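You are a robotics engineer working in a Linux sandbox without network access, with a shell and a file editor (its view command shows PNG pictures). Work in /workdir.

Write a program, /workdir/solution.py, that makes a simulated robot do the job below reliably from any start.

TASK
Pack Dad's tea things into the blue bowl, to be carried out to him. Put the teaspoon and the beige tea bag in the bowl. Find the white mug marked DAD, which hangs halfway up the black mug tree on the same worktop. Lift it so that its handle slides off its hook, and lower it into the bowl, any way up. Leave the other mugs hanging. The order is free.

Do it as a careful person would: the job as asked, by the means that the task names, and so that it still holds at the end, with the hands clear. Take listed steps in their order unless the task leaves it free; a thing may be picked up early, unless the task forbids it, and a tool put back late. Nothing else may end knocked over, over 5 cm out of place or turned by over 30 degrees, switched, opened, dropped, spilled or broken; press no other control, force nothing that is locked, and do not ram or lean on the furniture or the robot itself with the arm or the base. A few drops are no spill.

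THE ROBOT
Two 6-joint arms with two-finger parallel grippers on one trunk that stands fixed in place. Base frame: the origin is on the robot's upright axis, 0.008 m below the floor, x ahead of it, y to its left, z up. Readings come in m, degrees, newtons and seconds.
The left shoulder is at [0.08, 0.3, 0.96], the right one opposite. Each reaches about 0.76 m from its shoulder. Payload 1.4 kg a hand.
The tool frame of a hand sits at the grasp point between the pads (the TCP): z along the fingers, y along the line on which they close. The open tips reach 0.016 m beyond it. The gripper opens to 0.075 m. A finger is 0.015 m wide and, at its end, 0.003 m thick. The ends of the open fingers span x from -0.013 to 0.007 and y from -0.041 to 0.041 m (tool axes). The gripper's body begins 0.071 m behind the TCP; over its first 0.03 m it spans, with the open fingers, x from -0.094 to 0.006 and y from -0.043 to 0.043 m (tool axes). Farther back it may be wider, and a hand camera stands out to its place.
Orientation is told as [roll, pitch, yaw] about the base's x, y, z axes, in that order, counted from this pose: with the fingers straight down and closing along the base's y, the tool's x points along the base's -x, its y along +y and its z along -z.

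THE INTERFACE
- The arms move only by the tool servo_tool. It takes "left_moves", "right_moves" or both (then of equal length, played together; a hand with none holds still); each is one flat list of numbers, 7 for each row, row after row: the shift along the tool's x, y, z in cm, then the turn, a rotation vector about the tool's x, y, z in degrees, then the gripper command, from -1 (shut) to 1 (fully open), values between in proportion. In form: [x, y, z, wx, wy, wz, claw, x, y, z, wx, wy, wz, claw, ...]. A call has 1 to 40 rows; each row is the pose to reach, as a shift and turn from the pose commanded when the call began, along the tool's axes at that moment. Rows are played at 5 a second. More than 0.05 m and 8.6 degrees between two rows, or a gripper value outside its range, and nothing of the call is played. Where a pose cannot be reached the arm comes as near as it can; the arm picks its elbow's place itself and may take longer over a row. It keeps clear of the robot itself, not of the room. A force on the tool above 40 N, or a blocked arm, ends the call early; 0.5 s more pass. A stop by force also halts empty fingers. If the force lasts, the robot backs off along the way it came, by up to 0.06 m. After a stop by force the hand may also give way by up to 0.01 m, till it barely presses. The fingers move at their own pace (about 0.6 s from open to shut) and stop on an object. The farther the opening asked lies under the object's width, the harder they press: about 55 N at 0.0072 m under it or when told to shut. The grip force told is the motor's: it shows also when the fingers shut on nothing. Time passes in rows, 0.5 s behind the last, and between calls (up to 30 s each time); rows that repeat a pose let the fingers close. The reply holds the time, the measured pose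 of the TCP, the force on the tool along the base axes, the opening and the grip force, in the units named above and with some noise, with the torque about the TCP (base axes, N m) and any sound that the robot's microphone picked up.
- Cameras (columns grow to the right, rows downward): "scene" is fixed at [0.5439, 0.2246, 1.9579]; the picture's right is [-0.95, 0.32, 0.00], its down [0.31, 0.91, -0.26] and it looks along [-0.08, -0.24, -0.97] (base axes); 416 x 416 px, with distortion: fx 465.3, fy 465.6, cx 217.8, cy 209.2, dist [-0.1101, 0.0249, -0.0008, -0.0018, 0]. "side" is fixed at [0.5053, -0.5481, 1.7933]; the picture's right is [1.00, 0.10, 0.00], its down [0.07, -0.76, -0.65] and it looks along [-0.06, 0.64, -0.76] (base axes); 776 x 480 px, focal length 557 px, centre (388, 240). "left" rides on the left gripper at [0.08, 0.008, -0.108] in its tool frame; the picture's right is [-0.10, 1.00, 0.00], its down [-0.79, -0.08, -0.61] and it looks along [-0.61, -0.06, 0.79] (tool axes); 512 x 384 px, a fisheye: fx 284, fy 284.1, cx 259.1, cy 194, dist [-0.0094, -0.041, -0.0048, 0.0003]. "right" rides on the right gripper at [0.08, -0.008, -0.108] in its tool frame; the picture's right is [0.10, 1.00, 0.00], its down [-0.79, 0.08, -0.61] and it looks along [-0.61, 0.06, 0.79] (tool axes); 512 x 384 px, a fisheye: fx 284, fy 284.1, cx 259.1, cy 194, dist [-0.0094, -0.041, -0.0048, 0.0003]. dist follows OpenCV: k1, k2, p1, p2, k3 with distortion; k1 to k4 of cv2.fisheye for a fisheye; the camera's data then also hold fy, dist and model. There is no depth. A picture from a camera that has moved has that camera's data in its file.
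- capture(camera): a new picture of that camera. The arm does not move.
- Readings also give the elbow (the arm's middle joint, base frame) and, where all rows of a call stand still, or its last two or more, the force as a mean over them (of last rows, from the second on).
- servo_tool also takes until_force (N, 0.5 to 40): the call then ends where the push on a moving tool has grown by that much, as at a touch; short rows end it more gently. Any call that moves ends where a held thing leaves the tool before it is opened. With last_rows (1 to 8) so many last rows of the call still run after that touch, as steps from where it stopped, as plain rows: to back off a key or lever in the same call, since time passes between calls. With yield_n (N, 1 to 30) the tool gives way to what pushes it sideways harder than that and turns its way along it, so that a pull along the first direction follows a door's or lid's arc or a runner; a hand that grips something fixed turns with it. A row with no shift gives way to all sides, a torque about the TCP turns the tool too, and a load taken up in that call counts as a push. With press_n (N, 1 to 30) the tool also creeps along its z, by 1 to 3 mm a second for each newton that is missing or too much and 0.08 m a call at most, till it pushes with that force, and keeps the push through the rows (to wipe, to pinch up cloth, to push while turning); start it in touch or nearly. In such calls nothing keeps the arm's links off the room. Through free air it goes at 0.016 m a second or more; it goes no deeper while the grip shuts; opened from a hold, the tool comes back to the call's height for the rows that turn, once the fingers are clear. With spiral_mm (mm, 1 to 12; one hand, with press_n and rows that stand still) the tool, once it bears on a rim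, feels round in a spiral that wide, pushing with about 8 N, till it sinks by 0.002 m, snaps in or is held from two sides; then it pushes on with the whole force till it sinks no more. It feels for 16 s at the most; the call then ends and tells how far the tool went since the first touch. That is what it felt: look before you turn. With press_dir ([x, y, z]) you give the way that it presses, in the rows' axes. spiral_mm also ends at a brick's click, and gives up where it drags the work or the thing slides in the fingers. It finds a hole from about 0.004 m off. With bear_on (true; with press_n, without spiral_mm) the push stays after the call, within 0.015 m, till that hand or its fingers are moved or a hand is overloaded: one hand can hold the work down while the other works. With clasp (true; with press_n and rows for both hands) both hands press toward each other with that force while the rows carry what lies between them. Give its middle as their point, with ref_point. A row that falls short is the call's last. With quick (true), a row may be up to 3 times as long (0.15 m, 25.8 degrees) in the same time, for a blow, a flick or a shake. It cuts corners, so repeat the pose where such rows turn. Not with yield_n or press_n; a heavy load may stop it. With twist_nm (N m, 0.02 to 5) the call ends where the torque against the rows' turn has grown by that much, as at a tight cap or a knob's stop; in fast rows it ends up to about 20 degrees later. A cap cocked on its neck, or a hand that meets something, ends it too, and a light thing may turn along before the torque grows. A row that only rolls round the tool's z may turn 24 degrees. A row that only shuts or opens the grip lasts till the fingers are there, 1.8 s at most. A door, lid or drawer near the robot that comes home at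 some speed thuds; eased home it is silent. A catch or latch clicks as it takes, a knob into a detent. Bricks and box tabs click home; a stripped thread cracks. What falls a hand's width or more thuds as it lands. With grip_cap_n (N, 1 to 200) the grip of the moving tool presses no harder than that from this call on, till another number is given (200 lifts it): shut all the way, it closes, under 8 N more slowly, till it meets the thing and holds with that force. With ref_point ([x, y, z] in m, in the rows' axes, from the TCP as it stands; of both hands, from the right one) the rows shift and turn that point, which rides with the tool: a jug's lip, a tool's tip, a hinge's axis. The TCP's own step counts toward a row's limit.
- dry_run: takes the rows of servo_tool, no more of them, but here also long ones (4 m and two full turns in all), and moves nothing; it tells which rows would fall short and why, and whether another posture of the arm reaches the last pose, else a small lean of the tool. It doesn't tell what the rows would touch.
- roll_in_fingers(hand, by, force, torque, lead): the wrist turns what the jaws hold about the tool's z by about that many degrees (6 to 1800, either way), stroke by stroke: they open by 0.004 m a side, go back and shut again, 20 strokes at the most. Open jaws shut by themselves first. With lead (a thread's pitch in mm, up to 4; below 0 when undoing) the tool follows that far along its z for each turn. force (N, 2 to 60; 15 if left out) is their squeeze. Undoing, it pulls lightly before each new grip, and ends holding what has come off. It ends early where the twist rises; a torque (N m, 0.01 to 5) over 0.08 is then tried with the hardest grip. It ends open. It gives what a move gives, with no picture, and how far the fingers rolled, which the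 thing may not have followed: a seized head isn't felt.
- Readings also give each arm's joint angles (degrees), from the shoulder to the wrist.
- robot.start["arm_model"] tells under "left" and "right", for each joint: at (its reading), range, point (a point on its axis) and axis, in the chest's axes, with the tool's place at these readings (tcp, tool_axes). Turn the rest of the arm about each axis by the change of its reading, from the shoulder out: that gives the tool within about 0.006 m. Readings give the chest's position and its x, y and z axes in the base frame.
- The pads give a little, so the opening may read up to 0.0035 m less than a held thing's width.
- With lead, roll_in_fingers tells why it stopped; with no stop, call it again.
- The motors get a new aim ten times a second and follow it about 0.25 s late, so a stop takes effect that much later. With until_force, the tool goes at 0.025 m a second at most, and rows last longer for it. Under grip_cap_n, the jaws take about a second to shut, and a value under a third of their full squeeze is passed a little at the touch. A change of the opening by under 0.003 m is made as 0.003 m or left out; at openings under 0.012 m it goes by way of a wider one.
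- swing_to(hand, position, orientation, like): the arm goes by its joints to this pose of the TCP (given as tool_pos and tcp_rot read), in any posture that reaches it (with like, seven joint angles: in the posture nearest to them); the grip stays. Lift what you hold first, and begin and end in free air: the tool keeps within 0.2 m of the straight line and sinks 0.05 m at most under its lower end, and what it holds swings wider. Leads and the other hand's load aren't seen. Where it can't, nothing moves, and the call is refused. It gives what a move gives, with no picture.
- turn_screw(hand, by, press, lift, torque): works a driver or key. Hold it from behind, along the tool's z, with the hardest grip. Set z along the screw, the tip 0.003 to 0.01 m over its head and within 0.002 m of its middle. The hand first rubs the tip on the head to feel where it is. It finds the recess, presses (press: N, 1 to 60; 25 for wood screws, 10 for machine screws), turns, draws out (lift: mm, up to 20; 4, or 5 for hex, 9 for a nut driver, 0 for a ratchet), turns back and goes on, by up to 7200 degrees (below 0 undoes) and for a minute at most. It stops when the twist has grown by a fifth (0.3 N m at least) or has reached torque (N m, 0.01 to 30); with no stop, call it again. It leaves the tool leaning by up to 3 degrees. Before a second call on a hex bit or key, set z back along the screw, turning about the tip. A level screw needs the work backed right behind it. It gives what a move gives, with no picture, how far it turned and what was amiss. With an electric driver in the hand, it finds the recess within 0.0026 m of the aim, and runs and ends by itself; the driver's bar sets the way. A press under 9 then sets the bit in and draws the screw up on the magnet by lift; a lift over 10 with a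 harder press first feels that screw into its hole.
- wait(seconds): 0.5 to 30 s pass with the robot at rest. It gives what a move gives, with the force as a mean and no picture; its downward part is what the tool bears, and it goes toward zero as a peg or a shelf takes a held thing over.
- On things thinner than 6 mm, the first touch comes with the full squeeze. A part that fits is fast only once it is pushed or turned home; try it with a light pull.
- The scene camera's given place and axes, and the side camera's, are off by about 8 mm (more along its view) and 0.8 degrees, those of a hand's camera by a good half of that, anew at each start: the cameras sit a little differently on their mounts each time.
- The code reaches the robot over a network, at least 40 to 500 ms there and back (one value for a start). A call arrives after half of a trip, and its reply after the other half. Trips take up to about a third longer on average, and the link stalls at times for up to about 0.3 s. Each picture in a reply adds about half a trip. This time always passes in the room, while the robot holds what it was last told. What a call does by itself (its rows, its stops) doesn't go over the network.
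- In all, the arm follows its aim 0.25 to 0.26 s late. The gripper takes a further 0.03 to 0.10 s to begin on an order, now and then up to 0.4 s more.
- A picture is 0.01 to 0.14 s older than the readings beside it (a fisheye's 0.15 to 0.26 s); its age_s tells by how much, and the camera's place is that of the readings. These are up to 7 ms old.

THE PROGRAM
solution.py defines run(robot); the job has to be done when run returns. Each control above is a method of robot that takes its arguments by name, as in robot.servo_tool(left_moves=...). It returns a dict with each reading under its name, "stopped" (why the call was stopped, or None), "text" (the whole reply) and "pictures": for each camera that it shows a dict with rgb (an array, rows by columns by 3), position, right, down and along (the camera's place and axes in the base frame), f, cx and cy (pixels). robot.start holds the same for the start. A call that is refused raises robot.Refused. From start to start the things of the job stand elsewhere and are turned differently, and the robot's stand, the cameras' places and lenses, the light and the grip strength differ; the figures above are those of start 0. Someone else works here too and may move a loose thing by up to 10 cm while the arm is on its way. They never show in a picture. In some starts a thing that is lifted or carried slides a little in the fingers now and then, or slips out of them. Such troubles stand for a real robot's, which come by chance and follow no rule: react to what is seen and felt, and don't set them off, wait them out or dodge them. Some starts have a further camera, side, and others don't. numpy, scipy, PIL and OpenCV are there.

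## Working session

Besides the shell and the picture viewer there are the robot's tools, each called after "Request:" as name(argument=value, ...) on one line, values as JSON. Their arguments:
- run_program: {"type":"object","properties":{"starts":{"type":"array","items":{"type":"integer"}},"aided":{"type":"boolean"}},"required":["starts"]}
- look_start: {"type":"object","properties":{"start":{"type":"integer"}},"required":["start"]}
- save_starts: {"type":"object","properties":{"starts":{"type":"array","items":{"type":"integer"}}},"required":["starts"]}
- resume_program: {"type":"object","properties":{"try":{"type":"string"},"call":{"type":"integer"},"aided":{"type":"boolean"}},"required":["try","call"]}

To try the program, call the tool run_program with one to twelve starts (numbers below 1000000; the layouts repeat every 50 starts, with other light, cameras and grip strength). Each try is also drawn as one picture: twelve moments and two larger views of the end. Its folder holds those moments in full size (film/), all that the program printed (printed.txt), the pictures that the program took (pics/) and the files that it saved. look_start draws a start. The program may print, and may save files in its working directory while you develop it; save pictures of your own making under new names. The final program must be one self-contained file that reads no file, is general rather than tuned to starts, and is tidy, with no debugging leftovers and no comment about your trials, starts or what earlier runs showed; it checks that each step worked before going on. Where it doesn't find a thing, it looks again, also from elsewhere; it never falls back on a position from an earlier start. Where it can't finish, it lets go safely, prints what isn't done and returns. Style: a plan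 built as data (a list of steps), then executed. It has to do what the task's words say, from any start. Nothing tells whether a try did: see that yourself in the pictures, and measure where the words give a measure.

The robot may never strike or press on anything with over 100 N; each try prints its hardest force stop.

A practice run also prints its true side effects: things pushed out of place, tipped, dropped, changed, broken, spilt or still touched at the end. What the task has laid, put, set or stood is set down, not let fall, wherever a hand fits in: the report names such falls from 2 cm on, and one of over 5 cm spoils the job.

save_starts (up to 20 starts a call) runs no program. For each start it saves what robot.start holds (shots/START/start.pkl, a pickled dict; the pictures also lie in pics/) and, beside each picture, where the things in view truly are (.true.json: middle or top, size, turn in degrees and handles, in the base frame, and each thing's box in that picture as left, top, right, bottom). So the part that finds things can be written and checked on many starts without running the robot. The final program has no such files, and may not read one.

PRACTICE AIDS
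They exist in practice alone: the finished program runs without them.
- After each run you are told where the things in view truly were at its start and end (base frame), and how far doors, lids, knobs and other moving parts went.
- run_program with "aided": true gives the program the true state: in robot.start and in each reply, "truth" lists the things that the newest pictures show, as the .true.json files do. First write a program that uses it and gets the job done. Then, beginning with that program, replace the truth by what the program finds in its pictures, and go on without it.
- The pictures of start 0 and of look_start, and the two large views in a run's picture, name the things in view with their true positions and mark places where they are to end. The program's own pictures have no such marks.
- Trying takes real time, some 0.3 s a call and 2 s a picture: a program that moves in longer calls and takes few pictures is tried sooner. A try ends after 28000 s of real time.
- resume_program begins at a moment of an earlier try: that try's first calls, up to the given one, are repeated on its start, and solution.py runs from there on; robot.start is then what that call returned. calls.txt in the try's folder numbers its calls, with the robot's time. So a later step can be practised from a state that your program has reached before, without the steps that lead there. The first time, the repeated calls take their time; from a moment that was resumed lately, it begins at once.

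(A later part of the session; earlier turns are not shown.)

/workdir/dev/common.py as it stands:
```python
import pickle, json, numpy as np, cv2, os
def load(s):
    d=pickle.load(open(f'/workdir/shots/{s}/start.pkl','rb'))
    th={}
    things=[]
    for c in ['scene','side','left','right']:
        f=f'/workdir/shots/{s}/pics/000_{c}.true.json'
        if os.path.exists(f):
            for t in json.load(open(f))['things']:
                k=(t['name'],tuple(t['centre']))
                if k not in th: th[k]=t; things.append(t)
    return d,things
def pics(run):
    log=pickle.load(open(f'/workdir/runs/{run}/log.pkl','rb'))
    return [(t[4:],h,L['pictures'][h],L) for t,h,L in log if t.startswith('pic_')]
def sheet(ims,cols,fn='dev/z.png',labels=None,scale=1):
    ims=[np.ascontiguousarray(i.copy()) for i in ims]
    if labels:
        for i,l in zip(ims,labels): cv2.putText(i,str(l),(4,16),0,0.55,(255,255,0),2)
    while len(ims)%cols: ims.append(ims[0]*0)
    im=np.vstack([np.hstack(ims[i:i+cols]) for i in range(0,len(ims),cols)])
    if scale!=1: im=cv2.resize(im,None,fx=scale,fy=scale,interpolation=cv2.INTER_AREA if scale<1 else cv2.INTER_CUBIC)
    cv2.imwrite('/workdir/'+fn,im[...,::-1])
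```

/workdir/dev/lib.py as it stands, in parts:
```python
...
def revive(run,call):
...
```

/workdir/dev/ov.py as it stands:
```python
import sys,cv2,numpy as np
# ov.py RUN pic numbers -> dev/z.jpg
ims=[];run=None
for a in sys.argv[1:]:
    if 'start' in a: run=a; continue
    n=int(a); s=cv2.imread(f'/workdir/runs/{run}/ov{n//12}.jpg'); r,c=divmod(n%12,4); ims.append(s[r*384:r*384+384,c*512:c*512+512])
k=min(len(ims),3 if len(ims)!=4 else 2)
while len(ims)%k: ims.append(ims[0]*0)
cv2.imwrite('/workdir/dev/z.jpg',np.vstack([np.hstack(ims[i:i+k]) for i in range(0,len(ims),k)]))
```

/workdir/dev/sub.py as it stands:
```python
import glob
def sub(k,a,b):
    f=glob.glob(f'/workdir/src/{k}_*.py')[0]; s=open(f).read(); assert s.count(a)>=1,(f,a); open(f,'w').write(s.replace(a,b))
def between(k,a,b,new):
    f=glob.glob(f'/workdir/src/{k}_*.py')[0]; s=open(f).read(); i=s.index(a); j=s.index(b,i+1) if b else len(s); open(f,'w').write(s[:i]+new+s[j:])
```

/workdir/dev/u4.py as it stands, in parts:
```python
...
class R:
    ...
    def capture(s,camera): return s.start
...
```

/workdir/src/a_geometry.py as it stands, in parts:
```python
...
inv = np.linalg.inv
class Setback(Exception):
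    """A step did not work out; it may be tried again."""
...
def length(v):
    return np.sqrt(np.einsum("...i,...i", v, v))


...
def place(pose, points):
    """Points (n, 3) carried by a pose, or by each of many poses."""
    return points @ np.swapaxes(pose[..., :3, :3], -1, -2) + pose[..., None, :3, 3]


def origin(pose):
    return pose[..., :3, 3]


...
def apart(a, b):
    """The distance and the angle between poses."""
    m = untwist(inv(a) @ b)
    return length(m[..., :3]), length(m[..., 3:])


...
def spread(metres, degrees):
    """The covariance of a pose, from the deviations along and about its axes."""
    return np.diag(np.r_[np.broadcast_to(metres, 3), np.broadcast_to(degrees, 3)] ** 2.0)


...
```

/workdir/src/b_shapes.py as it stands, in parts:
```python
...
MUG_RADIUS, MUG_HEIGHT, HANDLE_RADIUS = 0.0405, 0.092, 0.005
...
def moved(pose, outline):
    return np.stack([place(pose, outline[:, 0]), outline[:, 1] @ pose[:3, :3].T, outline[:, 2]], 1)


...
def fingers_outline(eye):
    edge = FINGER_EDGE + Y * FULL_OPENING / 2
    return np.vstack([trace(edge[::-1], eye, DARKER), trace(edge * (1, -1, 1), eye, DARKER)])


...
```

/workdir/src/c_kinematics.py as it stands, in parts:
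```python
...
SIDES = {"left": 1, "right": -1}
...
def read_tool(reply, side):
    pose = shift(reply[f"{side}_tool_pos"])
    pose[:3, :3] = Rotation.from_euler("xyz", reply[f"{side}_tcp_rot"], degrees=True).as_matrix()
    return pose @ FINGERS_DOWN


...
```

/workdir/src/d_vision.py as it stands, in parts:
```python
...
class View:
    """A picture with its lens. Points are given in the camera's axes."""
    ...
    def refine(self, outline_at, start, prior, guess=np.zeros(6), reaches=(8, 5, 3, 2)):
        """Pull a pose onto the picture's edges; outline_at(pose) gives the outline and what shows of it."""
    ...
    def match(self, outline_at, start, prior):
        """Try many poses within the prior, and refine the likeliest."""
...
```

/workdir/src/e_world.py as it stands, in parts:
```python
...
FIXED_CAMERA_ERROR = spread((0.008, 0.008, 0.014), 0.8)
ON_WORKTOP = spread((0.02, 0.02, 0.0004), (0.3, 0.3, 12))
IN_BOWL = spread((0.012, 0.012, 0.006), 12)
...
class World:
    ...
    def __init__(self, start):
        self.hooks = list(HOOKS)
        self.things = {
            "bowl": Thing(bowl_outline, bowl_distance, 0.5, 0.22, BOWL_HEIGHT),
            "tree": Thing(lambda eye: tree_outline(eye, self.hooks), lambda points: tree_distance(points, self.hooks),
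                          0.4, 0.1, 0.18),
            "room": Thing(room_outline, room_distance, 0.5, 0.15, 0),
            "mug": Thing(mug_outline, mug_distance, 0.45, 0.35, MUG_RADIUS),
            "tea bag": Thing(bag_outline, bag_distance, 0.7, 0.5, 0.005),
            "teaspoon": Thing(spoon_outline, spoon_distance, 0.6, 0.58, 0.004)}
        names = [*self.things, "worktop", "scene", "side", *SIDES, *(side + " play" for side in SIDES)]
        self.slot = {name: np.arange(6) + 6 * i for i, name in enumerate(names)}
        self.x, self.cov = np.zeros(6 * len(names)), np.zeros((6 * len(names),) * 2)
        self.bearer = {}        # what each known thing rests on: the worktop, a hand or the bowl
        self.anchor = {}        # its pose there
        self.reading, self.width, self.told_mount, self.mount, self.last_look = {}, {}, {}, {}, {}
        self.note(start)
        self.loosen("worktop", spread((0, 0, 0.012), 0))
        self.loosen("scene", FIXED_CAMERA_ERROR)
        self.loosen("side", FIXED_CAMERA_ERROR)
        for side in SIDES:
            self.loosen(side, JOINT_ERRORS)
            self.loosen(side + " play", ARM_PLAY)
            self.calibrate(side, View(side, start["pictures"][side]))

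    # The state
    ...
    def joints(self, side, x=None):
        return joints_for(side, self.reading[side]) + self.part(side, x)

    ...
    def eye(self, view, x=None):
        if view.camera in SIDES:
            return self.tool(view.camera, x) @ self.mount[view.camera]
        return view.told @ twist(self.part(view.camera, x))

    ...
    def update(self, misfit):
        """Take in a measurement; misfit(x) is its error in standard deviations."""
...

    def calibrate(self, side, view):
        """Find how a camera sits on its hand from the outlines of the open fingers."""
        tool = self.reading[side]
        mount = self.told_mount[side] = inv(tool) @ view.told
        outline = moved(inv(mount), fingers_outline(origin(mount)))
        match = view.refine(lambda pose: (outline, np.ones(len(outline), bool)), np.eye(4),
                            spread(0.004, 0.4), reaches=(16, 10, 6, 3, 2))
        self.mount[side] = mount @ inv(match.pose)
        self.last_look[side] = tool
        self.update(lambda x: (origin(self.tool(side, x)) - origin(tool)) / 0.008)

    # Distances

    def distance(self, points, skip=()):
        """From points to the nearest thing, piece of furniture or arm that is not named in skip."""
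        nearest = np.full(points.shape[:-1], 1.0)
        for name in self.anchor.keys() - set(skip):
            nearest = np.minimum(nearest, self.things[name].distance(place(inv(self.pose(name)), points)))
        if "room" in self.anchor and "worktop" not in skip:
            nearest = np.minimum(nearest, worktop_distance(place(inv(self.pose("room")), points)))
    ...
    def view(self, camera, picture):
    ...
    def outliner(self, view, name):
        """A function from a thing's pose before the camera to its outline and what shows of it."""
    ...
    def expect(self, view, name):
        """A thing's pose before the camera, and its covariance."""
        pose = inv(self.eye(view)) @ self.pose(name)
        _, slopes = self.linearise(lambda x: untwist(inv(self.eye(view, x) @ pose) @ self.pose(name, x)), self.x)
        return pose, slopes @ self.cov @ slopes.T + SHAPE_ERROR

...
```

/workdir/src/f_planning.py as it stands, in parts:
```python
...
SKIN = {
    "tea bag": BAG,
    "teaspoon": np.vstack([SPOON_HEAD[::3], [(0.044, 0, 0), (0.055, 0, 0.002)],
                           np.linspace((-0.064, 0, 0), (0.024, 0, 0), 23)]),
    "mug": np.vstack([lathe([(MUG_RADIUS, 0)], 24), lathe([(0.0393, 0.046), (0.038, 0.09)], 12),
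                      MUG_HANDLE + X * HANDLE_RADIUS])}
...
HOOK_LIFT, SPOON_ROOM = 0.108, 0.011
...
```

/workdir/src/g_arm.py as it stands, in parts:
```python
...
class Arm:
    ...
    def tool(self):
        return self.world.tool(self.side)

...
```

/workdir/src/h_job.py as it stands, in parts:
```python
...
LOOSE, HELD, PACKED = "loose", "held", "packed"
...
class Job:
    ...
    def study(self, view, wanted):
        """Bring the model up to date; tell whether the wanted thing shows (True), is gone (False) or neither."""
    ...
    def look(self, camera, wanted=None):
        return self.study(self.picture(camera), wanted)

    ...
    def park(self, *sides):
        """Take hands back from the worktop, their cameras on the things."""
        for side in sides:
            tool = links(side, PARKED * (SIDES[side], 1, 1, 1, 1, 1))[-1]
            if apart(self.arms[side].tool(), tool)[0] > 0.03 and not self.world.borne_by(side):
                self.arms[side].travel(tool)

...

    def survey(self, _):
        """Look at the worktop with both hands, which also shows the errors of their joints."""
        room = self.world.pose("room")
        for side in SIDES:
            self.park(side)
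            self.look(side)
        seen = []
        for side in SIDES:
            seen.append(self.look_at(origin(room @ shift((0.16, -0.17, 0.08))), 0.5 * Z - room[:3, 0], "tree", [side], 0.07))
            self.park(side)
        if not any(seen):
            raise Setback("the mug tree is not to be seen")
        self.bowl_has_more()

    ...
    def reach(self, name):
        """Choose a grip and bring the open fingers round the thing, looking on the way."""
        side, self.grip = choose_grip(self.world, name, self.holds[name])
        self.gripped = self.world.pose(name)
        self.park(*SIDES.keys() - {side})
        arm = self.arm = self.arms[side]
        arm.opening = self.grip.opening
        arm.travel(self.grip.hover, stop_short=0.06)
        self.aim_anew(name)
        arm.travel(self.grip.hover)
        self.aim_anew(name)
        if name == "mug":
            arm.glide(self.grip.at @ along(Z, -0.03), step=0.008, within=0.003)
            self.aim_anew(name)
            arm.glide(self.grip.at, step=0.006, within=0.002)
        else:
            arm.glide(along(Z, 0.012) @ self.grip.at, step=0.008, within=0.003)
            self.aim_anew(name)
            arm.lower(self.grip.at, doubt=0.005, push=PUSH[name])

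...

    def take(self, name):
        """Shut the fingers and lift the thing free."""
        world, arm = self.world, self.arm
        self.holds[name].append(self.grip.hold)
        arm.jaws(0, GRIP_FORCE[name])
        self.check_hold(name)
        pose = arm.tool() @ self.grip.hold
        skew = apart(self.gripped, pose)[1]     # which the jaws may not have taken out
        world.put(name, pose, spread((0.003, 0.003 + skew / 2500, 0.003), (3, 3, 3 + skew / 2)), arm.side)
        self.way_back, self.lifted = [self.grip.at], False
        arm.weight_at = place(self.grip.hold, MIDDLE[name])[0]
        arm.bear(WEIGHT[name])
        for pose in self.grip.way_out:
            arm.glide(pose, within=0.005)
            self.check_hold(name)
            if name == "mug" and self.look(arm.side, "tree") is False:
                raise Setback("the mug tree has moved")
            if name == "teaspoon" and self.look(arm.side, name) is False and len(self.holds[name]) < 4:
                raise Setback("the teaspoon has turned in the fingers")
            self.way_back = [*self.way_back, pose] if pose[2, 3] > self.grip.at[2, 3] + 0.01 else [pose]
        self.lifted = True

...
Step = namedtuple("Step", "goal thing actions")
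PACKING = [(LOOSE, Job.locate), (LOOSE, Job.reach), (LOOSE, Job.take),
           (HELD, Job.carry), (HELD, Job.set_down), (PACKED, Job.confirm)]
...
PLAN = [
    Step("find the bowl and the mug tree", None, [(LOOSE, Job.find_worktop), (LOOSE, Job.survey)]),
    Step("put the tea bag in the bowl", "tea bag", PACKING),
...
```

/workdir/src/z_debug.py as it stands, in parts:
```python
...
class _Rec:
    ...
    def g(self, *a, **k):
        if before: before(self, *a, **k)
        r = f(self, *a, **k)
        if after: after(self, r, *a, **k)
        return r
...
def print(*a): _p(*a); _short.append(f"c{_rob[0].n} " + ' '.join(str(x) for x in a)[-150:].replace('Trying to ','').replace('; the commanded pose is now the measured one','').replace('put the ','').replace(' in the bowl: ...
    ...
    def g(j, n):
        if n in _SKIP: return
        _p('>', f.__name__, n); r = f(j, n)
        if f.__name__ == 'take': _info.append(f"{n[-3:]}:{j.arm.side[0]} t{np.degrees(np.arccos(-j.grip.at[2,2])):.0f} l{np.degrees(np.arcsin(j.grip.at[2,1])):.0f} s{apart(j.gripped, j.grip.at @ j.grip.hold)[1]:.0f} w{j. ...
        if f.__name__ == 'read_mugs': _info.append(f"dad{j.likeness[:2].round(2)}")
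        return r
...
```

View /workdir/dev/z.jpg

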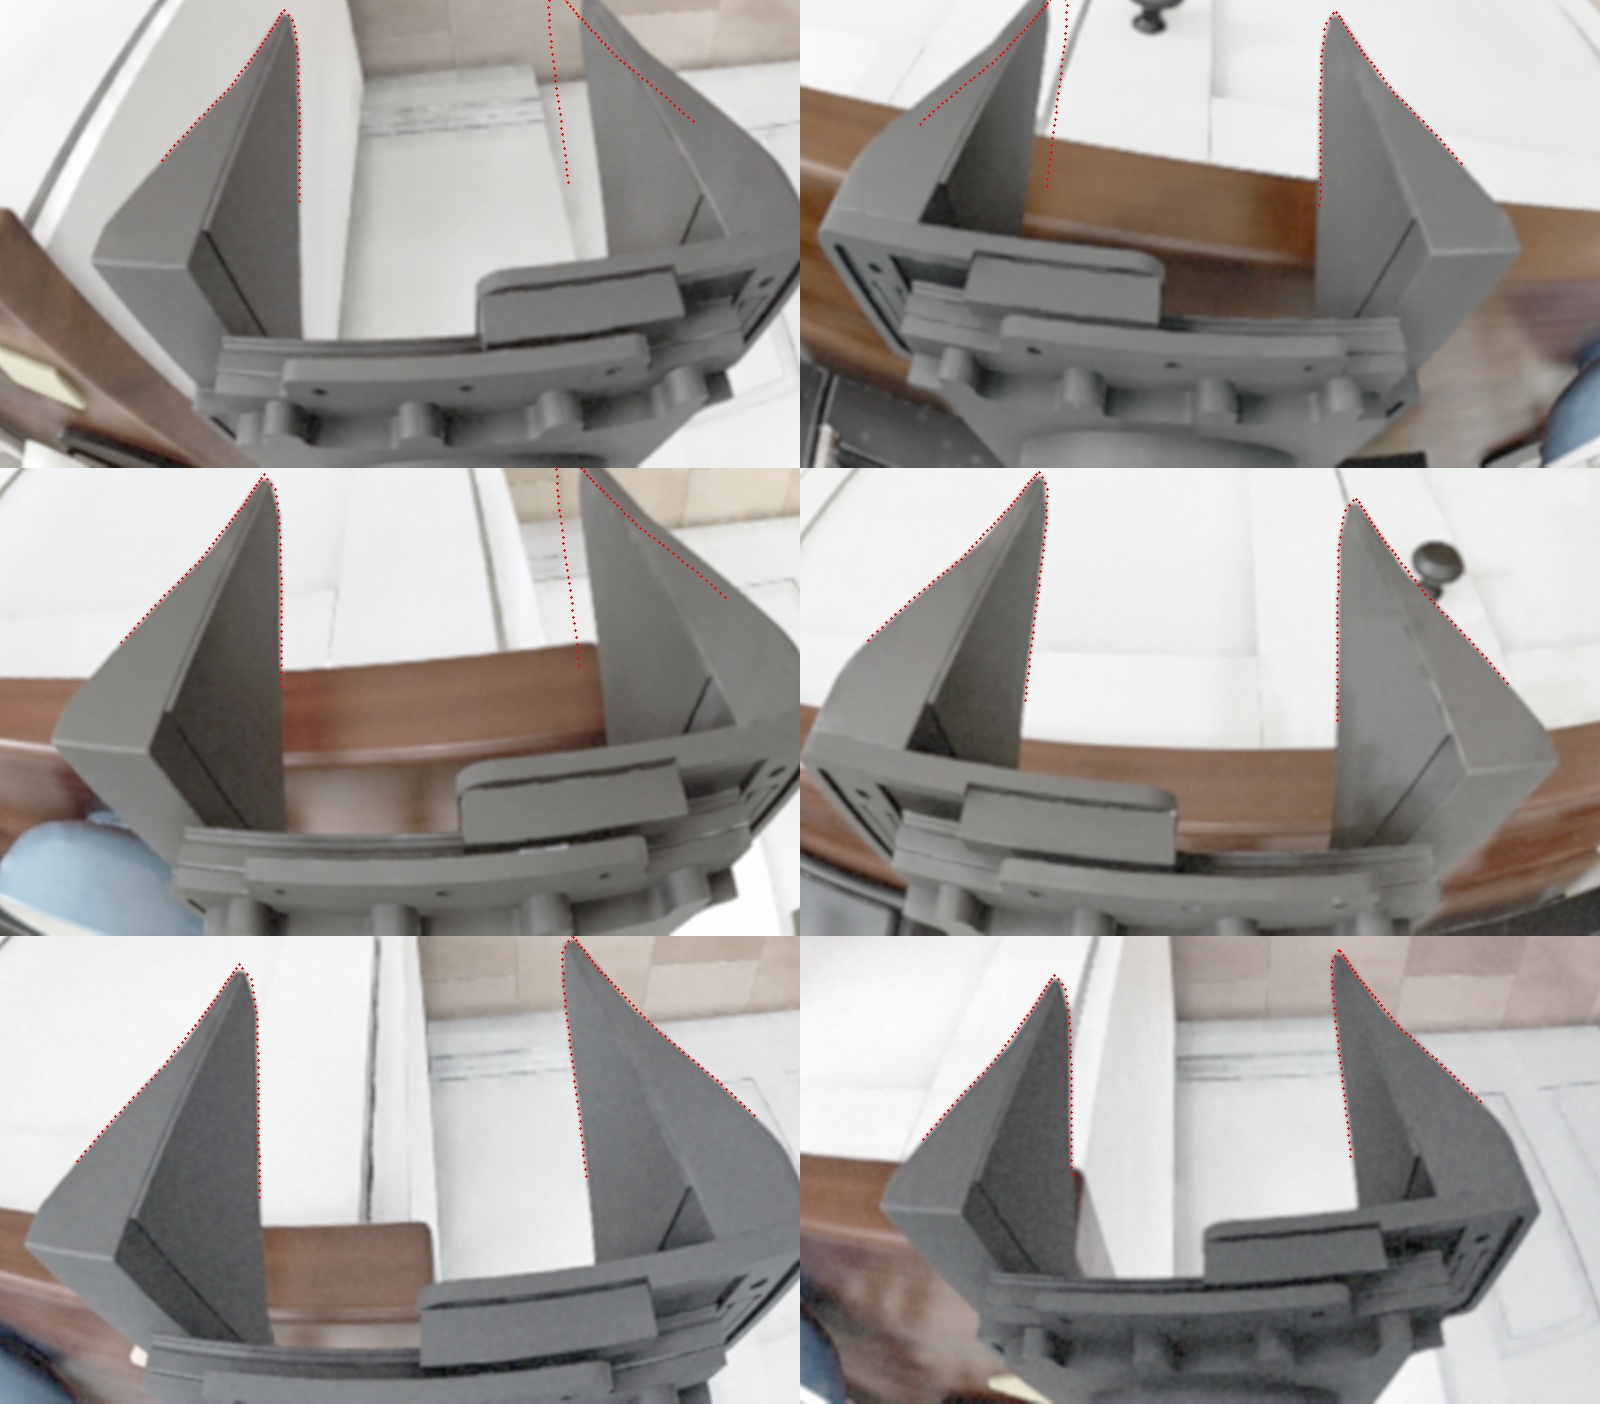

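```bash
cd /workdir && ls shots | wc -l; ls runs/*/log.pkl | wc -l; cat dev/par; cat > dev/c3.py <<'E'
from lib import *
starts={}
for f in glob.glob('/workdir/shots/*/start.pkl'): starts[int(f.split('/')[-2])]=f
for f in glob.glob('/workdir/runs/02[2-9]*/log.pkl'): starts[int(f.split('/')[-2].split('start')[1])]=f
res=[]
for n,f in sorted(starts.items()):
    st=pickle.load(open(f,'rb')); st=st[0] if isinstance(st,tuple) else st
    for side in SIDES:
        v=View(side,st['pictures'][side]); mount=inv(read_tool(st,side))@v.told
        o=moved(inv(mount),fingers_outline(origin(mount))); at=lambda p:(o,np.ones(len(o),bool))
        a=v.refine(at,np.eye(4),spread(.004,.4),reaches=(16,10,6,3,2))
        b=v.match(at,np.eye(4),spread(.007,.4))
        d=apart(a.pose,b.pose)[0]*1000
        res.append((a.support,b.support,d,*(origin(b.pose)*1000)))
        if d>1 or b.support<.9: print(n,side,round(a.support,2),round(b.support,2),round(d,1),(origin(b.pose)*1000).round(1))
res=np.array(res); print(len(res),np.percentile(res[:,:3],[0,5,50,95,100],axis=0),res[:,3:].std(0),res[:,3:].mean(0),np.abs(res[:,3:]).max(0))
E
cd dev && python3 c3.py
```

```text
54
97
#!/bin/bash
export OMP_NUM_THREADS=1 OPENBLAS_NUM_THREADS=1
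(python3 "$@" $(seq 0 2 49) > /tmp/a.txt &  python3 "$@" $(seq 1 2 49) > /tmp/b.txt; wait); sort -n /tmp/a.txt /tmp/b.txt
2 right 0.89 0.89 0.0 [-1.3  1.9  3.6]
9 right 0.85 0.86 0.0 [-0.3  0.9  5.3]
13 right 0.89 0.9 0.1 [ 3.1  0.7 -5.5]
23 right 0.91 0.89 0.1 [-3.8 -2.7  3.1]
25 right 0.83 0.83 0.2 [-4.5 -1.4 -4.7]
37 right 0.88 0.89 0.0 [ -0.2   1.4 -15.6]
45 right 0.9 0.9 0.1 [-2.4 -1.5  3.2]
103 right 0.77 0.77 0.1 [-2.3 -0.1  4.2]
110 left 0.87 0.87 0.1 [-3.7  1.6 -8. ]
123 right 0.88 0.88 0.1 [ 2.2  0.5 -4.5]
125 right 0.55 0.86 11.0 [-5.6 -6.9  2.9]
135 right 0.54 0.95 7.7 [ 7.8 -2.3 -6.2]
145 right 0.87 0.87 0.1 [ 2.8 -0.2 -2.6]
160 left 0.89 0.89 0.1 [-4.2  1.  -1.3]
204 left 0.5 0.97 18.8 [ 7.9 -4.6 -1.3]
209 right 0.83 0.82 0.2 [  6.2   4.  -10. ]
213 right 0.89 0.89 0.1 [  2.   -1.4 -11.1]
214 left 0.51 0.94 11.1 [  5.   -3.5 -10. ]
186 [[ 0.4966  0.7718  0.0095]
 [ 0.8742  0.8859  0.0242]
 [ 0.9799  0.9832  0.081 ]
 [ 1.      1.      0.2187]
 [ 1.      1.     18.8096]] [3.0293 2.8405 5.3516] [-0.1503 -0.3392 -0.5275] [ 8.6688  9.5725 15.6373]
```

```bash
cd /workdir/dev && cat > c4.py <<'E'
from lib import *
import re
for r in sorted(glob.glob('/workdir/runs/02[345]_*')):
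    run=r.split('/')[-1]
    t=open(r+'/detail.txt').read(); a,b=t.split('> take mug')[:2]
    cs=[int(c) for c in re.findall(r'pic\d+ c(\d+)',a)[-1:]+re.findall(r'pic\d+ c(\d+)',b)[:3]]
    S=pickle.load(open(r+'/states.pkl','rb')); g=S[cs[0]]['poses']['mug']; s=run[-8:]
    for c in cs[1:]:
        P=S[c]['poses']['mug']; s+=f"  {(place(P,SKIN['mug'])[:,2].min()-g[2,3])*1000:4.0f} {apart(g,P)[1]:4.1f}"
    # re-track with more freedom
    for c in cs[1:3]:
        w,v,L=revive(run,c); side=v.camera
        pose,doubt=w.expect(v,'mug'); m=v.match(w.outliner(v,'mug'),pose,spread((.006,.003,.006),(3,12,3)))
        P=w.eye(v)@m.pose; s+=f" | {(place(P,SKIN['mug'])[:,2].min()-g[2,3])*1000:4.0f} {apart(g,P)[1]:4.1f} {m.support:.2f} {(place(inv(w.tool(side))@P,np.array([.0715,0,.042]))[0]*1000).round().astype(int)}"
    print(s)
E
python3 c4.py
```

```text
start107    20  0.9   107  0.7   105  0.6 |   20  1.7 0.85 [-6  2 -6] |  107  1.3 0.91 [-7  3 -7]
start116    26  0.9   105  0.7   108  0.7 |   25  1.7 0.84 [-8  2 -5] |  104  1.1 0.85 [-7  3 -7]
start119    18  1.5   108  1.7   110  1.4 |   19  1.7 0.69 [-8  3 -6] |  107  1.6 0.81 [-8  2 -8]
start125    19  0.7   109  1.7   108  1.4 |   19  1.7 0.76 [-8  2 -4] |  108  3.8 0.82 [-8 -1 -7]
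start128    25  2.0   109  0.8   105  1.4 |   26  3.3 0.86 [-7  1 -8] |  104  4.2 0.89 [-7  0 -9]
start132    24  1.7   104  1.6   110  1.7 |   26  0.4 0.65 [-12   1  -5] |  104  2.0 0.72 [-10   2 -10]
start139    20  3.7   106  3.4   114  3.4 |   20  4.3 0.88 [-9  3 -8] |  106  3.3 0.86 [-8  2 -9]
start160    23  2.1   109  1.6   113  2.0 |   23  2.5 0.76 [-9  2 -5] |  108  1.3 0.85 [-9  1 -6]
start122    19  2.0   115  1.9   107  1.6 |   19  3.6 0.77 [-11   4  -5] |  115  1.1 0.85 [-10   1  -8]
start123    21  6.3   110  6.3   103  6.2 |   21  6.6 0.81 [-7 -7 -4] |  106  7.0 0.80 [-7 -7 -7]
start126    19  1.1   112  1.9   109  2.2 |   19  1.4 0.79 [-9  0 -4] |  111  3.2 0.77 [-8  3 -7]
start135    19  1.3   109  1.1   109  1.0 |   19  1.5 0.78 [-10   0 -10] |  109  1.1 0.83 [-10  -1 -10]
start137    17  0.6   113  1.1   110  1.3 |   18  1.5 0.76 [-8  3 -5] |  113  2.0 0.79 [-7  3 -6]
start140    21  1.6   111  2.3   106  3.2 |   21  2.7 0.68 [-7  4 -8] |  111  2.7 0.87 [-7  4 -8]
start142    17  2.5   111  2.4   107  2.3 |   16  2.7 0.75 [-9  2 -8] |  111  2.5 0.86 [-8  2 -8]
start143    24  3.5   107  2.9   105  3.3 |   24  3.6 0.80 [-8 -5 -6] |  106  2.8 0.87 [-8 -5 -7]
start144    24  2.3   110  2.7   107  3.9 |   24  2.7 0.92 [-10   0  -7] |  110  4.8 0.90 [-10  -4  -7]
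start146    20  1.1   109  1.9   107  3.9 |   20  1.2 0.73 [-8  2 -6] |  108  2.6 0.82 [-8  3 -8]
start147    19  2.1   111  2.4   106  2.3 |   19  2.2 0.76 [-8  2 -9] |  111  2.3 0.82 [-8  2 -8]
start148    21  2.7   108  3.1   111  3.1 |   21  3.3 0.80 [-9  3 -8] |  108  3.6 0.86 [-9  2 -8]
start200    19  1.7   101  2.7   107  2.3 |   21  3.2 0.70 [-8 -5 -7] |  102  3.2 0.76 [-8 -5 -9]
start201    24  1.0   108  0.6   112  0.7 |   25  0.9 0.70 [-10   2  -6] |  107  1.0 0.80 [-10   2 -10]
start202    18  0.8   106  0.7   108  1.2 |   18  1.2 0.84 [-8  7 -5] |  105  1.7 0.82 [-7  7 -8]
start204    -0  8.7    74 10.5    74 10.9 |   -4 10.8 0.90 [-5  4 -8] |   60 19.0 0.77 [-6  4  0]
start205    19  0.6   107  0.5   109  0.8 |   19  0.6 0.82 [-8 -1 -7] |  107  0.4 0.86 [-8 -1 -7]
start206    18  2.6   108  3.4   106  3.0 |   17  3.2 0.76 [-7 -6 -9] |  103  4.6 0.78 [-8 -5 -9]
start208    17  1.1   111  0.4   106  0.3 |   17  1.0 0.76 [-8  2 -7] |  111  1.2 0.87 [-9  1 -8]
start209    20  1.7   113  2.2   109  2.4 |   20  2.5 0.76 [-8  3 -6] |  112  3.7 0.85 [-7  5 -9]
start211    17  2.2   111  1.5   108  4.4 |   18  1.4 0.76 [-8  2 -5] |  111  1.3 0.83 [-7  2 -9]
start212    19  1.3   105  1.5   106  1.2 |   19  1.3 0.77 [-6  0 -5] |  104  2.0 0.89 [-6  2 -7]
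start213    17  2.4   112  2.6   108  2.0 |   17  2.4 0.79 [-6  2 -7] |  111  2.2 0.85 [-6  2 -8]
start214    21  6.3   101  1.3   107  1.4 |   21  6.5 0.77 [-7 -9 -7] |  100  1.8 0.82 [-8 -2 -9]
```

```bash
cd /workdir/dev && python3 - <<'E'
from sub import *
sub('e','''            self.calibrate(side, View(side, start["pictures"][side]))
''','''            tool = self.last_look[side] = self.reading[side]
            self.mount[side] = self.told_mount[side] = inv(tool) @ View(side, start["pictures"][side]).told
            self.update(lambda x: (origin(self.tool(side, x)) - origin(tool)) / 0.008)
''')
s=open('/workdir/src/e_world.py').read()
a=s.index('    def calibrate(self'); b=s.index('    # Distances')
s=s[:a]+'''    def calibrate(self, side, pictures):
        """Find how a camera sits on its hand from the open fingers' outlines; tell whether both were seen."""
        mount = self.told_mount[side]
        outline = moved(inv(mount), fingers_outline(origin(mount)))
        matches = [View(side, picture).match(lambda _: (outline, np.ones(len(outline), bool)), np.eye(4), MOUNT_ERROR)
                   for picture in pictures]
        best = max(matches, key=lambda match: match.support)
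        self.mount[side] = mount @ inv(best.pose)
        return best.support > 0.65

'''+s[b:]
s=s.replace('ON_WORKTOP = ','MOUNT_ERROR = spread((0.005, 0.005, 0.008), 0.4)\nON_WORKTOP = ',1)
open('/workdir/src/e_world.py','w').write(s)
sub('h','''    def survey(self, _):
        """Look at the worktop with both hands, which also shows the errors of their joints."""
        room = self.world.pose("room")
        for side in SIDES:
            self.park(side)
            self.look(side)
        seen = []
''','''    def find_fingers(self, _):
        """Find each hand's fingers in its own camera, against two backgrounds."""
        for side in SIDES:
            self.park(side)
            picture = self.robot.capture(camera=side)["pictures"][side]
            if not self.world.calibrate(side, [self.robot.start["pictures"][side], picture]):
                raise Setback(f"the {side} camera does not show its fingers")
            self.study(self.world.view(side, picture), None)

    def survey(self, _):
        """Look at the worktop with both hands, which also shows the errors of their joints."""
        room = self.world.pose("room")
        seen = []
''')
sub('h','''[(LOOSE, Job.find_worktop), (LOOSE, Job.survey)]),''','''[(LOOSE, Job.find_worktop), (LOOSE, Job.find_fingers), (LOOSE, Job.survey)]),''')
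sub('h','''    Step("find the bowl and the mug tree", None, [(LOOSE, Job.find_worktop), (LOOSE, Job.find_fingers), (LOOSE, Job.survey)]),''','''    Step("find the bowl and the mug tree", None, LOOKING_ROUND),''')
sub('h','''PACKING = [(LOOSE''','''LOOKING_ROUND = [(LOOSE, Job.find_worktop), (LOOSE, Job.find_fingers), (LOOSE, Job.survey)]
PACKING = [(LOOSE''')
sub('h','''            if name == "mug" and self.look(arm.side, "tree") is False:
                raise Setback("the mug tree has moved")
''','''            if name == "mug":
                self.check_unhooking(pose)
''')
sub('h','''    def take(self, name):''','''    def check_unhooking(self, tool):
        """See that the tree stays, and that over its hook the mug has risen about as far as the tool should."""
        if self.look(self.arm.side, "tree") is False:
            raise Setback("the mug tree has moved")
        mug = self.world.pose("mug")
        planned, seen = place(np.array([tool @ self.grip.hold, mug]), SKIN["mug"])[..., 2].min(1)
        if length(origin(inv(self.gripped) @ mug)[:2]) < MUG_RADIUS and planned - seen > HOOK_LIFT - MUG_HEIGHT:
            raise Setback("the mug does not come off its hook")

    def take(self, name):''')
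E
sed -i 's/spread(.007,.4))/MOUNT_ERROR)/' c3.py && python3 c3.py | tail -12
cat > c5.py <<'E'
from lib import *
res=[]
for f in sorted(glob.glob('/workdir/runs/02[2-9]*/log.pkl')):
    st,log=pickle.load(open(f,'rb'))
    for side in SIDES:
        pic=next(L['pictures'][side] for k,kw,L in log if k=='capture' and kw['camera']==side)
        v=View(side,st['pictures'][side]); mount=inv(read_tool(st,side))@v.told
        o=moved(inv(mount),fingers_outline(origin(mount))); at=lambda p:(o,np.ones(len(o),bool))
        a=v.match(at,np.eye(4),MOUNT_ERROR); b=View(side,pic).match(at,np.eye(4),MOUNT_ERROR)
        tip=place(inv(mount),np.zeros(3)); d=(place(a.pose,tip)-place(b.pose,tip))[0]*1000
        res.append((a.support,b.support,*d))
        if length(d)>1.5 or b.support<.7: print(f[-17:-8],side,round(a.support,2),round(b.support,2),d.round(1))
print(np.percentile(res,[0,5,50,95,100],axis=0))
E
python3 c5.py
```

```text
135 right 0.54 0.94 7.6 [ 7.7 -2.3 -6.2]
145 right 0.87 0.87 0.0 [ 2.7 -0.2 -2.6]
160 left 0.89 0.89 0.1 [-4.2  1.  -1.3]
204 left 0.5 0.97 18.8 [ 7.8 -4.6 -1.3]
209 right 0.83 0.82 0.1 [  6.1   4.  -10. ]
213 right 0.89 0.89 0.1 [  1.9  -1.3 -11.1]
214 left 0.51 0.94 11.1 [  4.9  -3.5 -10. ]
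186 [[ 0.4966  0.7718  0.0109]
 [ 0.8742  0.8876  0.0155]
 [ 0.9799  0.9866  0.0484]
 [ 1.      1.      0.1155]
 [ 1.      1.     18.7631]] [2.9823 2.8322 5.3524] [-0.1497 -0.3369 -0.5263] [ 8.512   9.551  15.6439]
_start138 left 0.99 0.74 [ 1.1  1.2 -4.8]
_start128 left 0.91 0.7 [-0.2  0.  -0.4]
_start139 right 0.96 0.52 [-0.1  0.4 -1. ]
_start122 left 0.99 0.7 [-0.1  0.  -0.2]
_start122 right 0.95 0.67 [-0.1  0.  -0. ]
_start126 right 0.99 0.68 [ 0.1 -0.3  0. ]
_start135 left 0.99 0.62 [-0.1 -0.4  0.4]
_start147 left 0.97 0.62 [-0.1  0.1 -0.8]
_start147 right 0.93 0.61 [ 0.   0.  -0.1]
_start202 right 0.93 0.68 [-0.1 -0.  -0.2]
[[ 0.7718  0.5235 -0.2032 -0.4404 -4.8064]
 [ 0.8725  0.6685 -0.1716 -0.2604 -0.5343]
 [ 0.9765  0.7919 -0.031  -0.0094 -0.1295]
 [ 1.      0.9144  0.0869  0.1976  0.345 ]
 [ 1.      0.9866  1.0874  1.2456  0.5131]]
```

```bash
cd /workdir && ./mk && cat >> solution.py <<'E'
_cu = Job.check_unhooking; _cnt = [0]
def _cu2(j, tool):
    _cu(j, tool); _cnt[0] += 1
    if _cnt[0] == 2: raise Setback('FAULT at top')
Job.check_unhooking = _cu2
_SKIP = ('teaspoon',)
E
```

```text
(no output)
```

Request:
run_program(starts=[204,214], aided=true)

```text
start 204: the program ran to its end; ended at 284 s after 140 calls; force stops 0; side effects: none; picture: runs/026_start204/film.png
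truly, at the start (base frame, m): teaspoon middle [0.519, -0.276, 0.916], turned 8.0 degrees; cereal bowl middle [0.558, -0.073, 0.943], turned -89.0 degrees; tea bag middle [0.568, 0.069, 0.916], turned -106.0 degrees; mug middle [0.688, 0.051, 1.104], turned 166.0 degrees; microwave stop button middle [0.663, -0.584, 0.96], slid to -0.0 (shut 0.0, open 0.002); microwave start button middle [0.664, -0.628, 0.96], slid to -0.0 (shut 0.0, open 0.002); microwave time dial middle [0.655, -0.607, 1.061], turned to 0.0 degrees (shut 0.0, open 330.0); mug middle [0.736, 0.107, 0.989], turned 111.0 degrees; microwave door middle [0.674, -0.366, 1.056], turned to 0.0 degrees (shut 0.0, open 100.0)
truly, at the end (base frame, m): teaspoon middle [0.519, -0.276, 0.916], turned 8.0 degrees; cereal bowl middle [0.558, -0.073, 0.943], turned -89.0 degrees; tea bag middle [0.559, -0.073, 0.923], turned -123.0 degrees; mug middle [0.546, -0.074, 0.985], turned -168.0 degrees; microwave door middle [0.674, -0.366, 1.056], turned to 0.0 degrees (shut 0.0, open 100.0)
truly, parts that move: microwave stop button slides from 0 (shut) to 2 (open) mm: -0 at the start, -0 to -0 on the way, -0 at the end; microwave start button slides from 0 (shut) to 2 (open) mm: -0 at the start, -0 to -0 on the way, -0 at the end; microwave time dial turns from 0 (shut) to 330 (open) degrees: 0 at the start, 0 to 0 on the way, 0 at the end; microwave door turns from 0 (shut) to 100 (open) degrees: 0 at the start, 0 to 0 on the way, 0 at the end; microwave turntable turns from 0 (shut) to 90 (open) degrees: 0 at the start, 0 to 0 on the way, 0 at the end; pan cupboard door turns from 0 (shut) to 108 (open) degrees: 0 at the start, 0 to 0 on the way, 0 at the end
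c57 lower the mug marked DAD into the bowl: FAULT at top
c85 lower the mug marked DAD into the bowl: the mug does not come off its hook
chg0.00 gap-0 bag:l t30 l0 s0 w44 chg0.85 dad[0.73 0.  ] gap-0 dad[0.73 0.  ] gap8 dad[0.73 0.  ] mug:l t100 l0 s0 w10 gap10 chg0.94

start 214: the program ran to its end; ended at 259 s after 125 calls; force stops 0; side effects: none; picture: runs/026_start214/film.png
truly, at the start (base frame, m): teaspoon middle [0.551, 0.009, 0.907], turned 145.0 degrees; cereal bowl middle [0.556, 0.177, 0.934], turned 101.0 degrees; tea bag middle [0.561, 0.317, 0.907], turned 25.0 degrees; mug middle [0.687, 0.3, 1.094], turned 170.0 degrees; microwave stop button middle [0.697, -0.332, 0.95], slid to -0.0 (shut 0.0, open 0.002); microwave start button middle [0.7, -0.376, 0.95], slid to -0.0 (shut 0.0, open 0.002); microwave time dial middle [0.69, -0.355, 1.052], turned to 0.0 degrees (shut 0.0, open 330.0); mug middle [0.72, 0.219, 0.979], turned -125.0 degrees; mug middle [0.733, 0.358, 0.979], turned 115.0 degrees; mug tree middle [0.766, 0.285, 1.11], turned -85.0 degrees; microwave door middle [0.696, -0.114, 1.047], turned to 0.0 degrees (shut 0.0, open 100.0); bakeware cupboard door middle [0.567, -0.448, 0.502], turned to 0.0 degrees (shut 0.0, open 108.0)
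truly, at the end (base frame, m): teaspoon middle [0.551, 0.009, 0.907], turned 145.0 degrees; cereal bowl middle [0.557, 0.177, 0.934], turned 101.0 degrees; tea bag middle [0.567, 0.182, 0.918], turned 119.0 degrees; mug middle [0.548, 0.165, 0.982], turned -135.0 degrees
truly, parts that move: microwave stop button slides from 0 (shut) to 2 (open) mm: -0 at the start, -0 to -0 on the way, -0 at the end; microwave start button slides from 0 (shut) to 2 (open) mm: -0 at the start, -0 to -0 on the way, -0 at the end; microwave time dial turns from 0 (shut) to 330 (open) degrees: 0 at the start, 0 to 0 on the way, 0 at the end; microwave door turns from 0 (shut) to 100 (open) degrees: 0 at the start, 0 to 0 on the way, 0 at the end; bakeware cupboard door turns from 0 (shut) to 108 (open) degrees: 0 at the start, 0 to 0 on the way, 0 at the end; microwave turntable turns from 0 (shut) to 90 (open) degrees: 0 at the start, 0 to 0 on the way, 0 at the end; pan cupboard door turns from 0 (shut) to 108 (open) degrees: 0 at the start, 0 to 0 on the way, 0 at the end
c71 lower the mug marked DAD into the bowl: FAULT at top
chg0.00 gap-1 bag:l t40 l-0 s5 w47 chg0.86 dad[0.77 0.35] gap-1 dad[0.77 0.35] mug:l t76 l1 s0 w10 gap18 chg0.91
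```

```bash
cd /workdir && sed -n '/FAULT at top/,/> carry mug/p' runs/026_start204/detail.txt | cut -c1-170
```

```text
Trying to lower the mug marked DAD into the bowl: FAULT at top
     c58 l n1 at [0.632 0.066 0.289] miss [0 0 0] 0.0 b [-0.  -0.5  0.4] F [-5  3 -6] w 0.01 g 50
     c59 l n12 at [0.638 0.064 0.205] miss [ 0  0 -2] 0.3 b [-0.  -0.5  0.4] F [2 0 0] w 0.01 g 50
     c60 l n5 at [0.644 0.062 0.189] miss [1 1 1] 0.3 b [-0.  -0.3  0.3] F [-1  0 -2] w 0.01 g 50
     c61 l n2 at [0.645 0.062 0.188] miss [ 0  1 -2] 0.1 b [ 0.1 -0.4  0.1] F [ 0 -1  0] w 0.01 g 50
     c62 l n2 at [0.646 0.062 0.186] miss [ 0  1 -3] 0.2 b [ 0.1 -0.4  0.1] F [0 0 0] w 0.01 g 50
     c63 l n2 at [0.645 0.062 0.183] miss [ 0  1 -3] 0.2 b [ 0.1 -0.4  0.1] F [0 0 0] w 0.01 g 50
     c64 l n2 at [0.645 0.062 0.18 ] miss [ 1  1 -3] 0.2 b [ 0.1 -0.4  0.1] F [ 0 -1 -1] w 0.01 g 50
     c65 l n2 at [0.645 0.062 0.178] miss [ 1  1 -4] 0.2 b [ 0.1 -0.4  0.1] F [ 0 -1 -1] w 0.01 g 50
     c66 l n2 at [0.645 0.062 0.177] miss [ 0  1 -6] 0.6 b [ 0.1 -0.4  0.1] F [0 0 0] w 0.01 g 50
     c67 l n8 at [0.646 0.061 0.175] miss [0 1 2] 0.3 b [0. 0. 0.] F [0 0 1] w 0.01 g 50
     c68 l n1 at [0.645 0.061 0.176] miss [0 0 0] 0.0 b [0. 0. 0.] F [-1  0  0] w 0.028 g 0
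     c69 l n10 at [0.597 0.072 0.225] miss [0 1 0] 0.2 b [0. 0. 0.] F [ 5 -1  1] w 0.028 g 0
     c70 l n1 at [0.597 0.072 0.225] miss [0 0 0] 0.0 b [-0.1  0.   0.1] F [ 5 -2  0] w 0.028 g 0
     c71 l n9 at [0.555 0.083 0.268] miss [ 1 -1 -1] 0.2 b [-0.1  0.   0.1] F [ 4 -1  2] w 0.028 g 0
> read_mugs mug
> locate mug
     c72 l n18 at [0.263 0.246 0.206] miss [ 3 -1  1] 0.3 b [ 0.1 -0.1  0.1] F [ 0  0 -2] w 0.028 g 0
  pic20 c73 scene bowl+0.92/1.0 tree+0.88/0.3 room+0.89/0.9 mug+0.93/0.8 spoon+1.00/1.0 |  bowl[4,2,-1]  bag[5,3,9] poon[6,3,0] mug[2,1,-6] 
> reach mug
     c74 l n16 at [0.536 0.102 0.186] miss [0 0 2] 0.4 b [ 0. -0.  0.] F [-2  2 -2] w 0.04 g 0
  pic21 c75 left bowl+0.90/0.6 tree+0.67/0.7 mug+0.81/0.9 |  bowl[4,2,-1]  bag[5,3,9] poon[5,2,0] mug[3,1,-2] 
     c76 l n5 at [0.585 0.073 0.186] miss [1 0 3] 0.5 b [ 0. -0.  0.] F [-4  3 -1] w 0.04 g 0
  pic22 c77 left tree+0.68/0.6 mug+0.99/0.7 |  bowl[4,2,-1]  bag[5,3,9] poon[5,2,0] mug[2,1,-2] 
     c78 l n7 at [0.613 0.065 0.18 ] miss [1 1 2] 0.2 b [ 0. -0.  0.] F [-4  3 -2] w 0.04 g 0
  pic23 c79 left tree+0.65/0.6 mug+0.93/0.7 |  bowl[4,2,-1]  bag[5,3,9] poon[5,2,0] mug[2,1,-2] 
     c80 l n9 at [0.642 0.059 0.175] miss [0 1 0] 0.2 b [ 0.  -0.3  0.3] F [-6  3 -2] w 0.04 g 0
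> take mug
     c82 l n1 at [0.642 0.059 0.175] miss [0 0 0] 0.0 b [ 0.1 -0.3  0.2] F [-3  1  0] w 0.0105 g 50
     c83 l n8 at [0.643 0.059 0.18 ] miss [-1  0 -5] 0.9 b [0. 0. 0.] F [ 0  0 -1] w 0.0105 g 51
     c84 l n4 at [0.635 0.061 0.197] miss [0 1 3] 0.2 b [0. 0. 0.] F [ 0  0 -6] w 0.0105 g 50
  pic24 c85 left tree+0.67/0.5 mug+0.91/0.7 |  bowl[4,2,-1]  bag[5,2,9] poon[6,2,0] mug[2,2,-1] 
Trying to lower the mug marked DAD into the bowl: the mug does not come off its hook
     c86 l n1 at [0.636 0.062 0.194] miss [0 0 0] 0.0 b [-0.1 -0.3  0.3] F [ 1  1 -5] w 0.0105 g 50
     c87 l n3 at [0.642 0.06  0.189] miss [ 0 -1 -2] 0.3 b [-0.1 -0.3  0.3] F [-10   5  -7] w 0.0105 g 50
     c88 l n2 at [0.642 0.06  0.189] miss [ 0  0 -3] 0.3 b [-0.  -0.2  0.2] F [ 1 -1  0] w 0.0105 g 50
     c89 l n2 at [0.643 0.061 0.186] miss [ 0 -1 -3] 0.4 b [-0.  -0.2  0.2] F [ 8 -4  1] w 0.0105 g 50
     c90 l n2 at [0.643 0.059 0.185] miss [-1  0 -5] 0.9 b [-0.  -0.2  0.2] F [ 8 -4  1] w 0.0105 g 50
     c91 l n2 at [0.644 0.059 0.184] miss [-1  0 -8] 1.1 b [-0.  -0.2  0.2] F [ 5 -3 -1] w 0.0105 g 50
     c92 l n2 at [0.644 0.059 0.183] miss [ -2   1 -10] 2.0 b [-0.  -0.2  0.2] F [ 6 -3  0] w 0.0105 g 50
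     c93 l n2 at [0.645 0.058 0.183] miss [ -2   1 -12] 2.3 b [-0.  -0.2  0.2] F [ 6 -4  1] w 0.0105 g 50
     c94 l n8 at [0.645 0.058 0.181] miss [0 0 2] 0.3 b [0. 0. 0.] F [ 3 -2  0] w 0.0105 g 50
     c95 l n1 at [0.645 0.058 0.181] miss [0 0 0] 0.0 b [0. 0. 0.] F [0 0 0] w 0.0285 g 0
     c96 l n10 at [0.601 0.067 0.232] miss [0 0 3] 0.5 b [0. 0. 0.] F [ 2 -1 -1] w 0.0285 g 0
     c97 l n1 at [0.601 0.067 0.232] miss [0 0 0] 0.0 b [-0.  -0.2 -0. ] F [ 2 -1  0] w 0.0285 g 0
     c98 l n9 at [0.564 0.077 0.28 ] miss [ 0 -1 -2] 0.3 b [-0.  -0.2 -0. ] F [ 1  0 -2] w 0.0285 g 0
> read_mugs mug
> locate mug
     c99 l n18 at [0.264 0.245 0.209] miss [ 2  0 -3] 0.8 b [ 0.  -0.  -0.1] F [ 0 -1  1] w 0.0285 g 0
  pic25 c100 scene bowl+0.92/1.0 tree+0.90/0.3 room+0.89/0.9 mug+0.97/0.7 spoon+1.00/1.0 |  bowl[4,2,-1]  bag[5,2,9] poon[5,2,0] mug[2,1,-3] 
> reach mug
     c101 l n17 at [0.543 0.092 0.172] miss [1 1 2] 0.6 b [ 0. -0. -0.] F [-5  3 -2] w 0.0395 g 0
  pic26 c102 left bowl+0.87/0.5 tree+0.70/0.6 mug+0.98/1.0 |  bowl[4,2,-1]  bag[6,2,9] poon[5,2,0] mug[2,1,-3] 
     c103 l n8 at [0.596 0.07  0.165] miss [ 1 -2  2] 0.3 b [ 0. -0. -0.] F [-2  2  1] w 0.0395 g 0
  pic27 c104 left tree+0.62/0.5 mug+0.86/1.0 |  bowl[4,2,-1]  bag[5,2,10] poon[5,2,0] mug[2,1,-2] 
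     c105 l n7 at [0.624 0.061 0.171] miss [1 0 2] 0.4 b [ 0. -0. -0.] F [-6  2  0] w 0.0395 g 0
  pic28 c106 left tree+0.63/0.4 mug+0.85/0.9 |  bowl[4,2,0]  bag[5,2,10] poon[5,2,1] mug[2,1,-1] 
     c107 l n9 at [0.654 0.055 0.179] miss [0 0 0] 0.3 b [ 0.  -0.2 -0.1] F [-6  2 -1] w 0.0395 g 0
> take mug
     c109 l n1 at [0.655 0.056 0.179] miss [0 0 0] 0.0 b [-0.  -0.1  0.1] F [-5  2  0] w 0.01 g 50
     c110 l n8 at [0.655 0.055 0.181] miss [ 0  0 -2] 0.6 b [0. 0. 0.] F [-2  0 -1] w 0.01 g 50
     c111 l n5 at [0.646 0.058 0.202] miss [0 0 2] 0.2 b [0. 0. 0.] F [ 0  0 -6] w 0.01 g 50
  pic29 c112 left tree+0.72/0.3 mug+0.66/0.8 |  bowl[4,1,0]  bag[5,2,10] poon[5,2,1] mug[2,0,0] 
     c113 l n13 at [0.642 0.058 0.285] miss [1 0 2] 0.3 b [-0.1 -0.2  0.2] F [-1  1 -6] w 0.01 g 49
  pic30 c114 left tree.0.70/0.2 mug+0.80/0.8 |  bowl[4,1,0]  bag[5,2,10] poon[5,2,1] mug[2,1,0] 
     c115 l n11 at [0.566 0.074 0.288] miss [ 0 -1  0] 0.3 b [-0.  -0.3  0.1] F [ 6 -3 -1] w 0.01 g 50
  pic31 c116 left mug+0.80/0.8 |  bowl[4,1,0]  bag[5,2,10] poon[5,2,1] mug[2,1,-1] 
> carry mug
```

```bash
cd /workdir && grep -n "pic1[6-9]" runs/026_start204/detail.txt | cut -c1-120; python3 dev/ov.py 026_start204 18 23 24 29 026_start214 $(sed -n '/FAULT at top/,$p' runs/026_start214/detail.txt | sed -n '/> take mug/,/> carry/p' | grep -o 'pic[0-9]*' | head -2 | tr -d pic)
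```

```text
56:  pic16 c46 left tree+0.67/0.5 mug+0.90/0.9 |  bowl[4,2,-1]  bag[5,3,9] poon[5,3,0] mug[2,1,-2] 
58:  pic17 c48 left tree+0.63/0.5 mug+0.96/0.8 |  bowl[4,2,-1]  bag[5,3,9] poon[5,2,0] mug[1,1,-2] 
65:  pic18 c55 left tree+0.75/0.4 mug+0.69/0.7 |  bowl[4,2,-1]  bag[5,3,9] poon[6,2,0] mug[3,1,-1] 
67:  pic19 c57 left tree.0.74/0.2 mug+0.87/0.6 |  bowl[4,2,-1]  bag[5,3,9] poon[6,2,0] mug[3,3,-2] 
```

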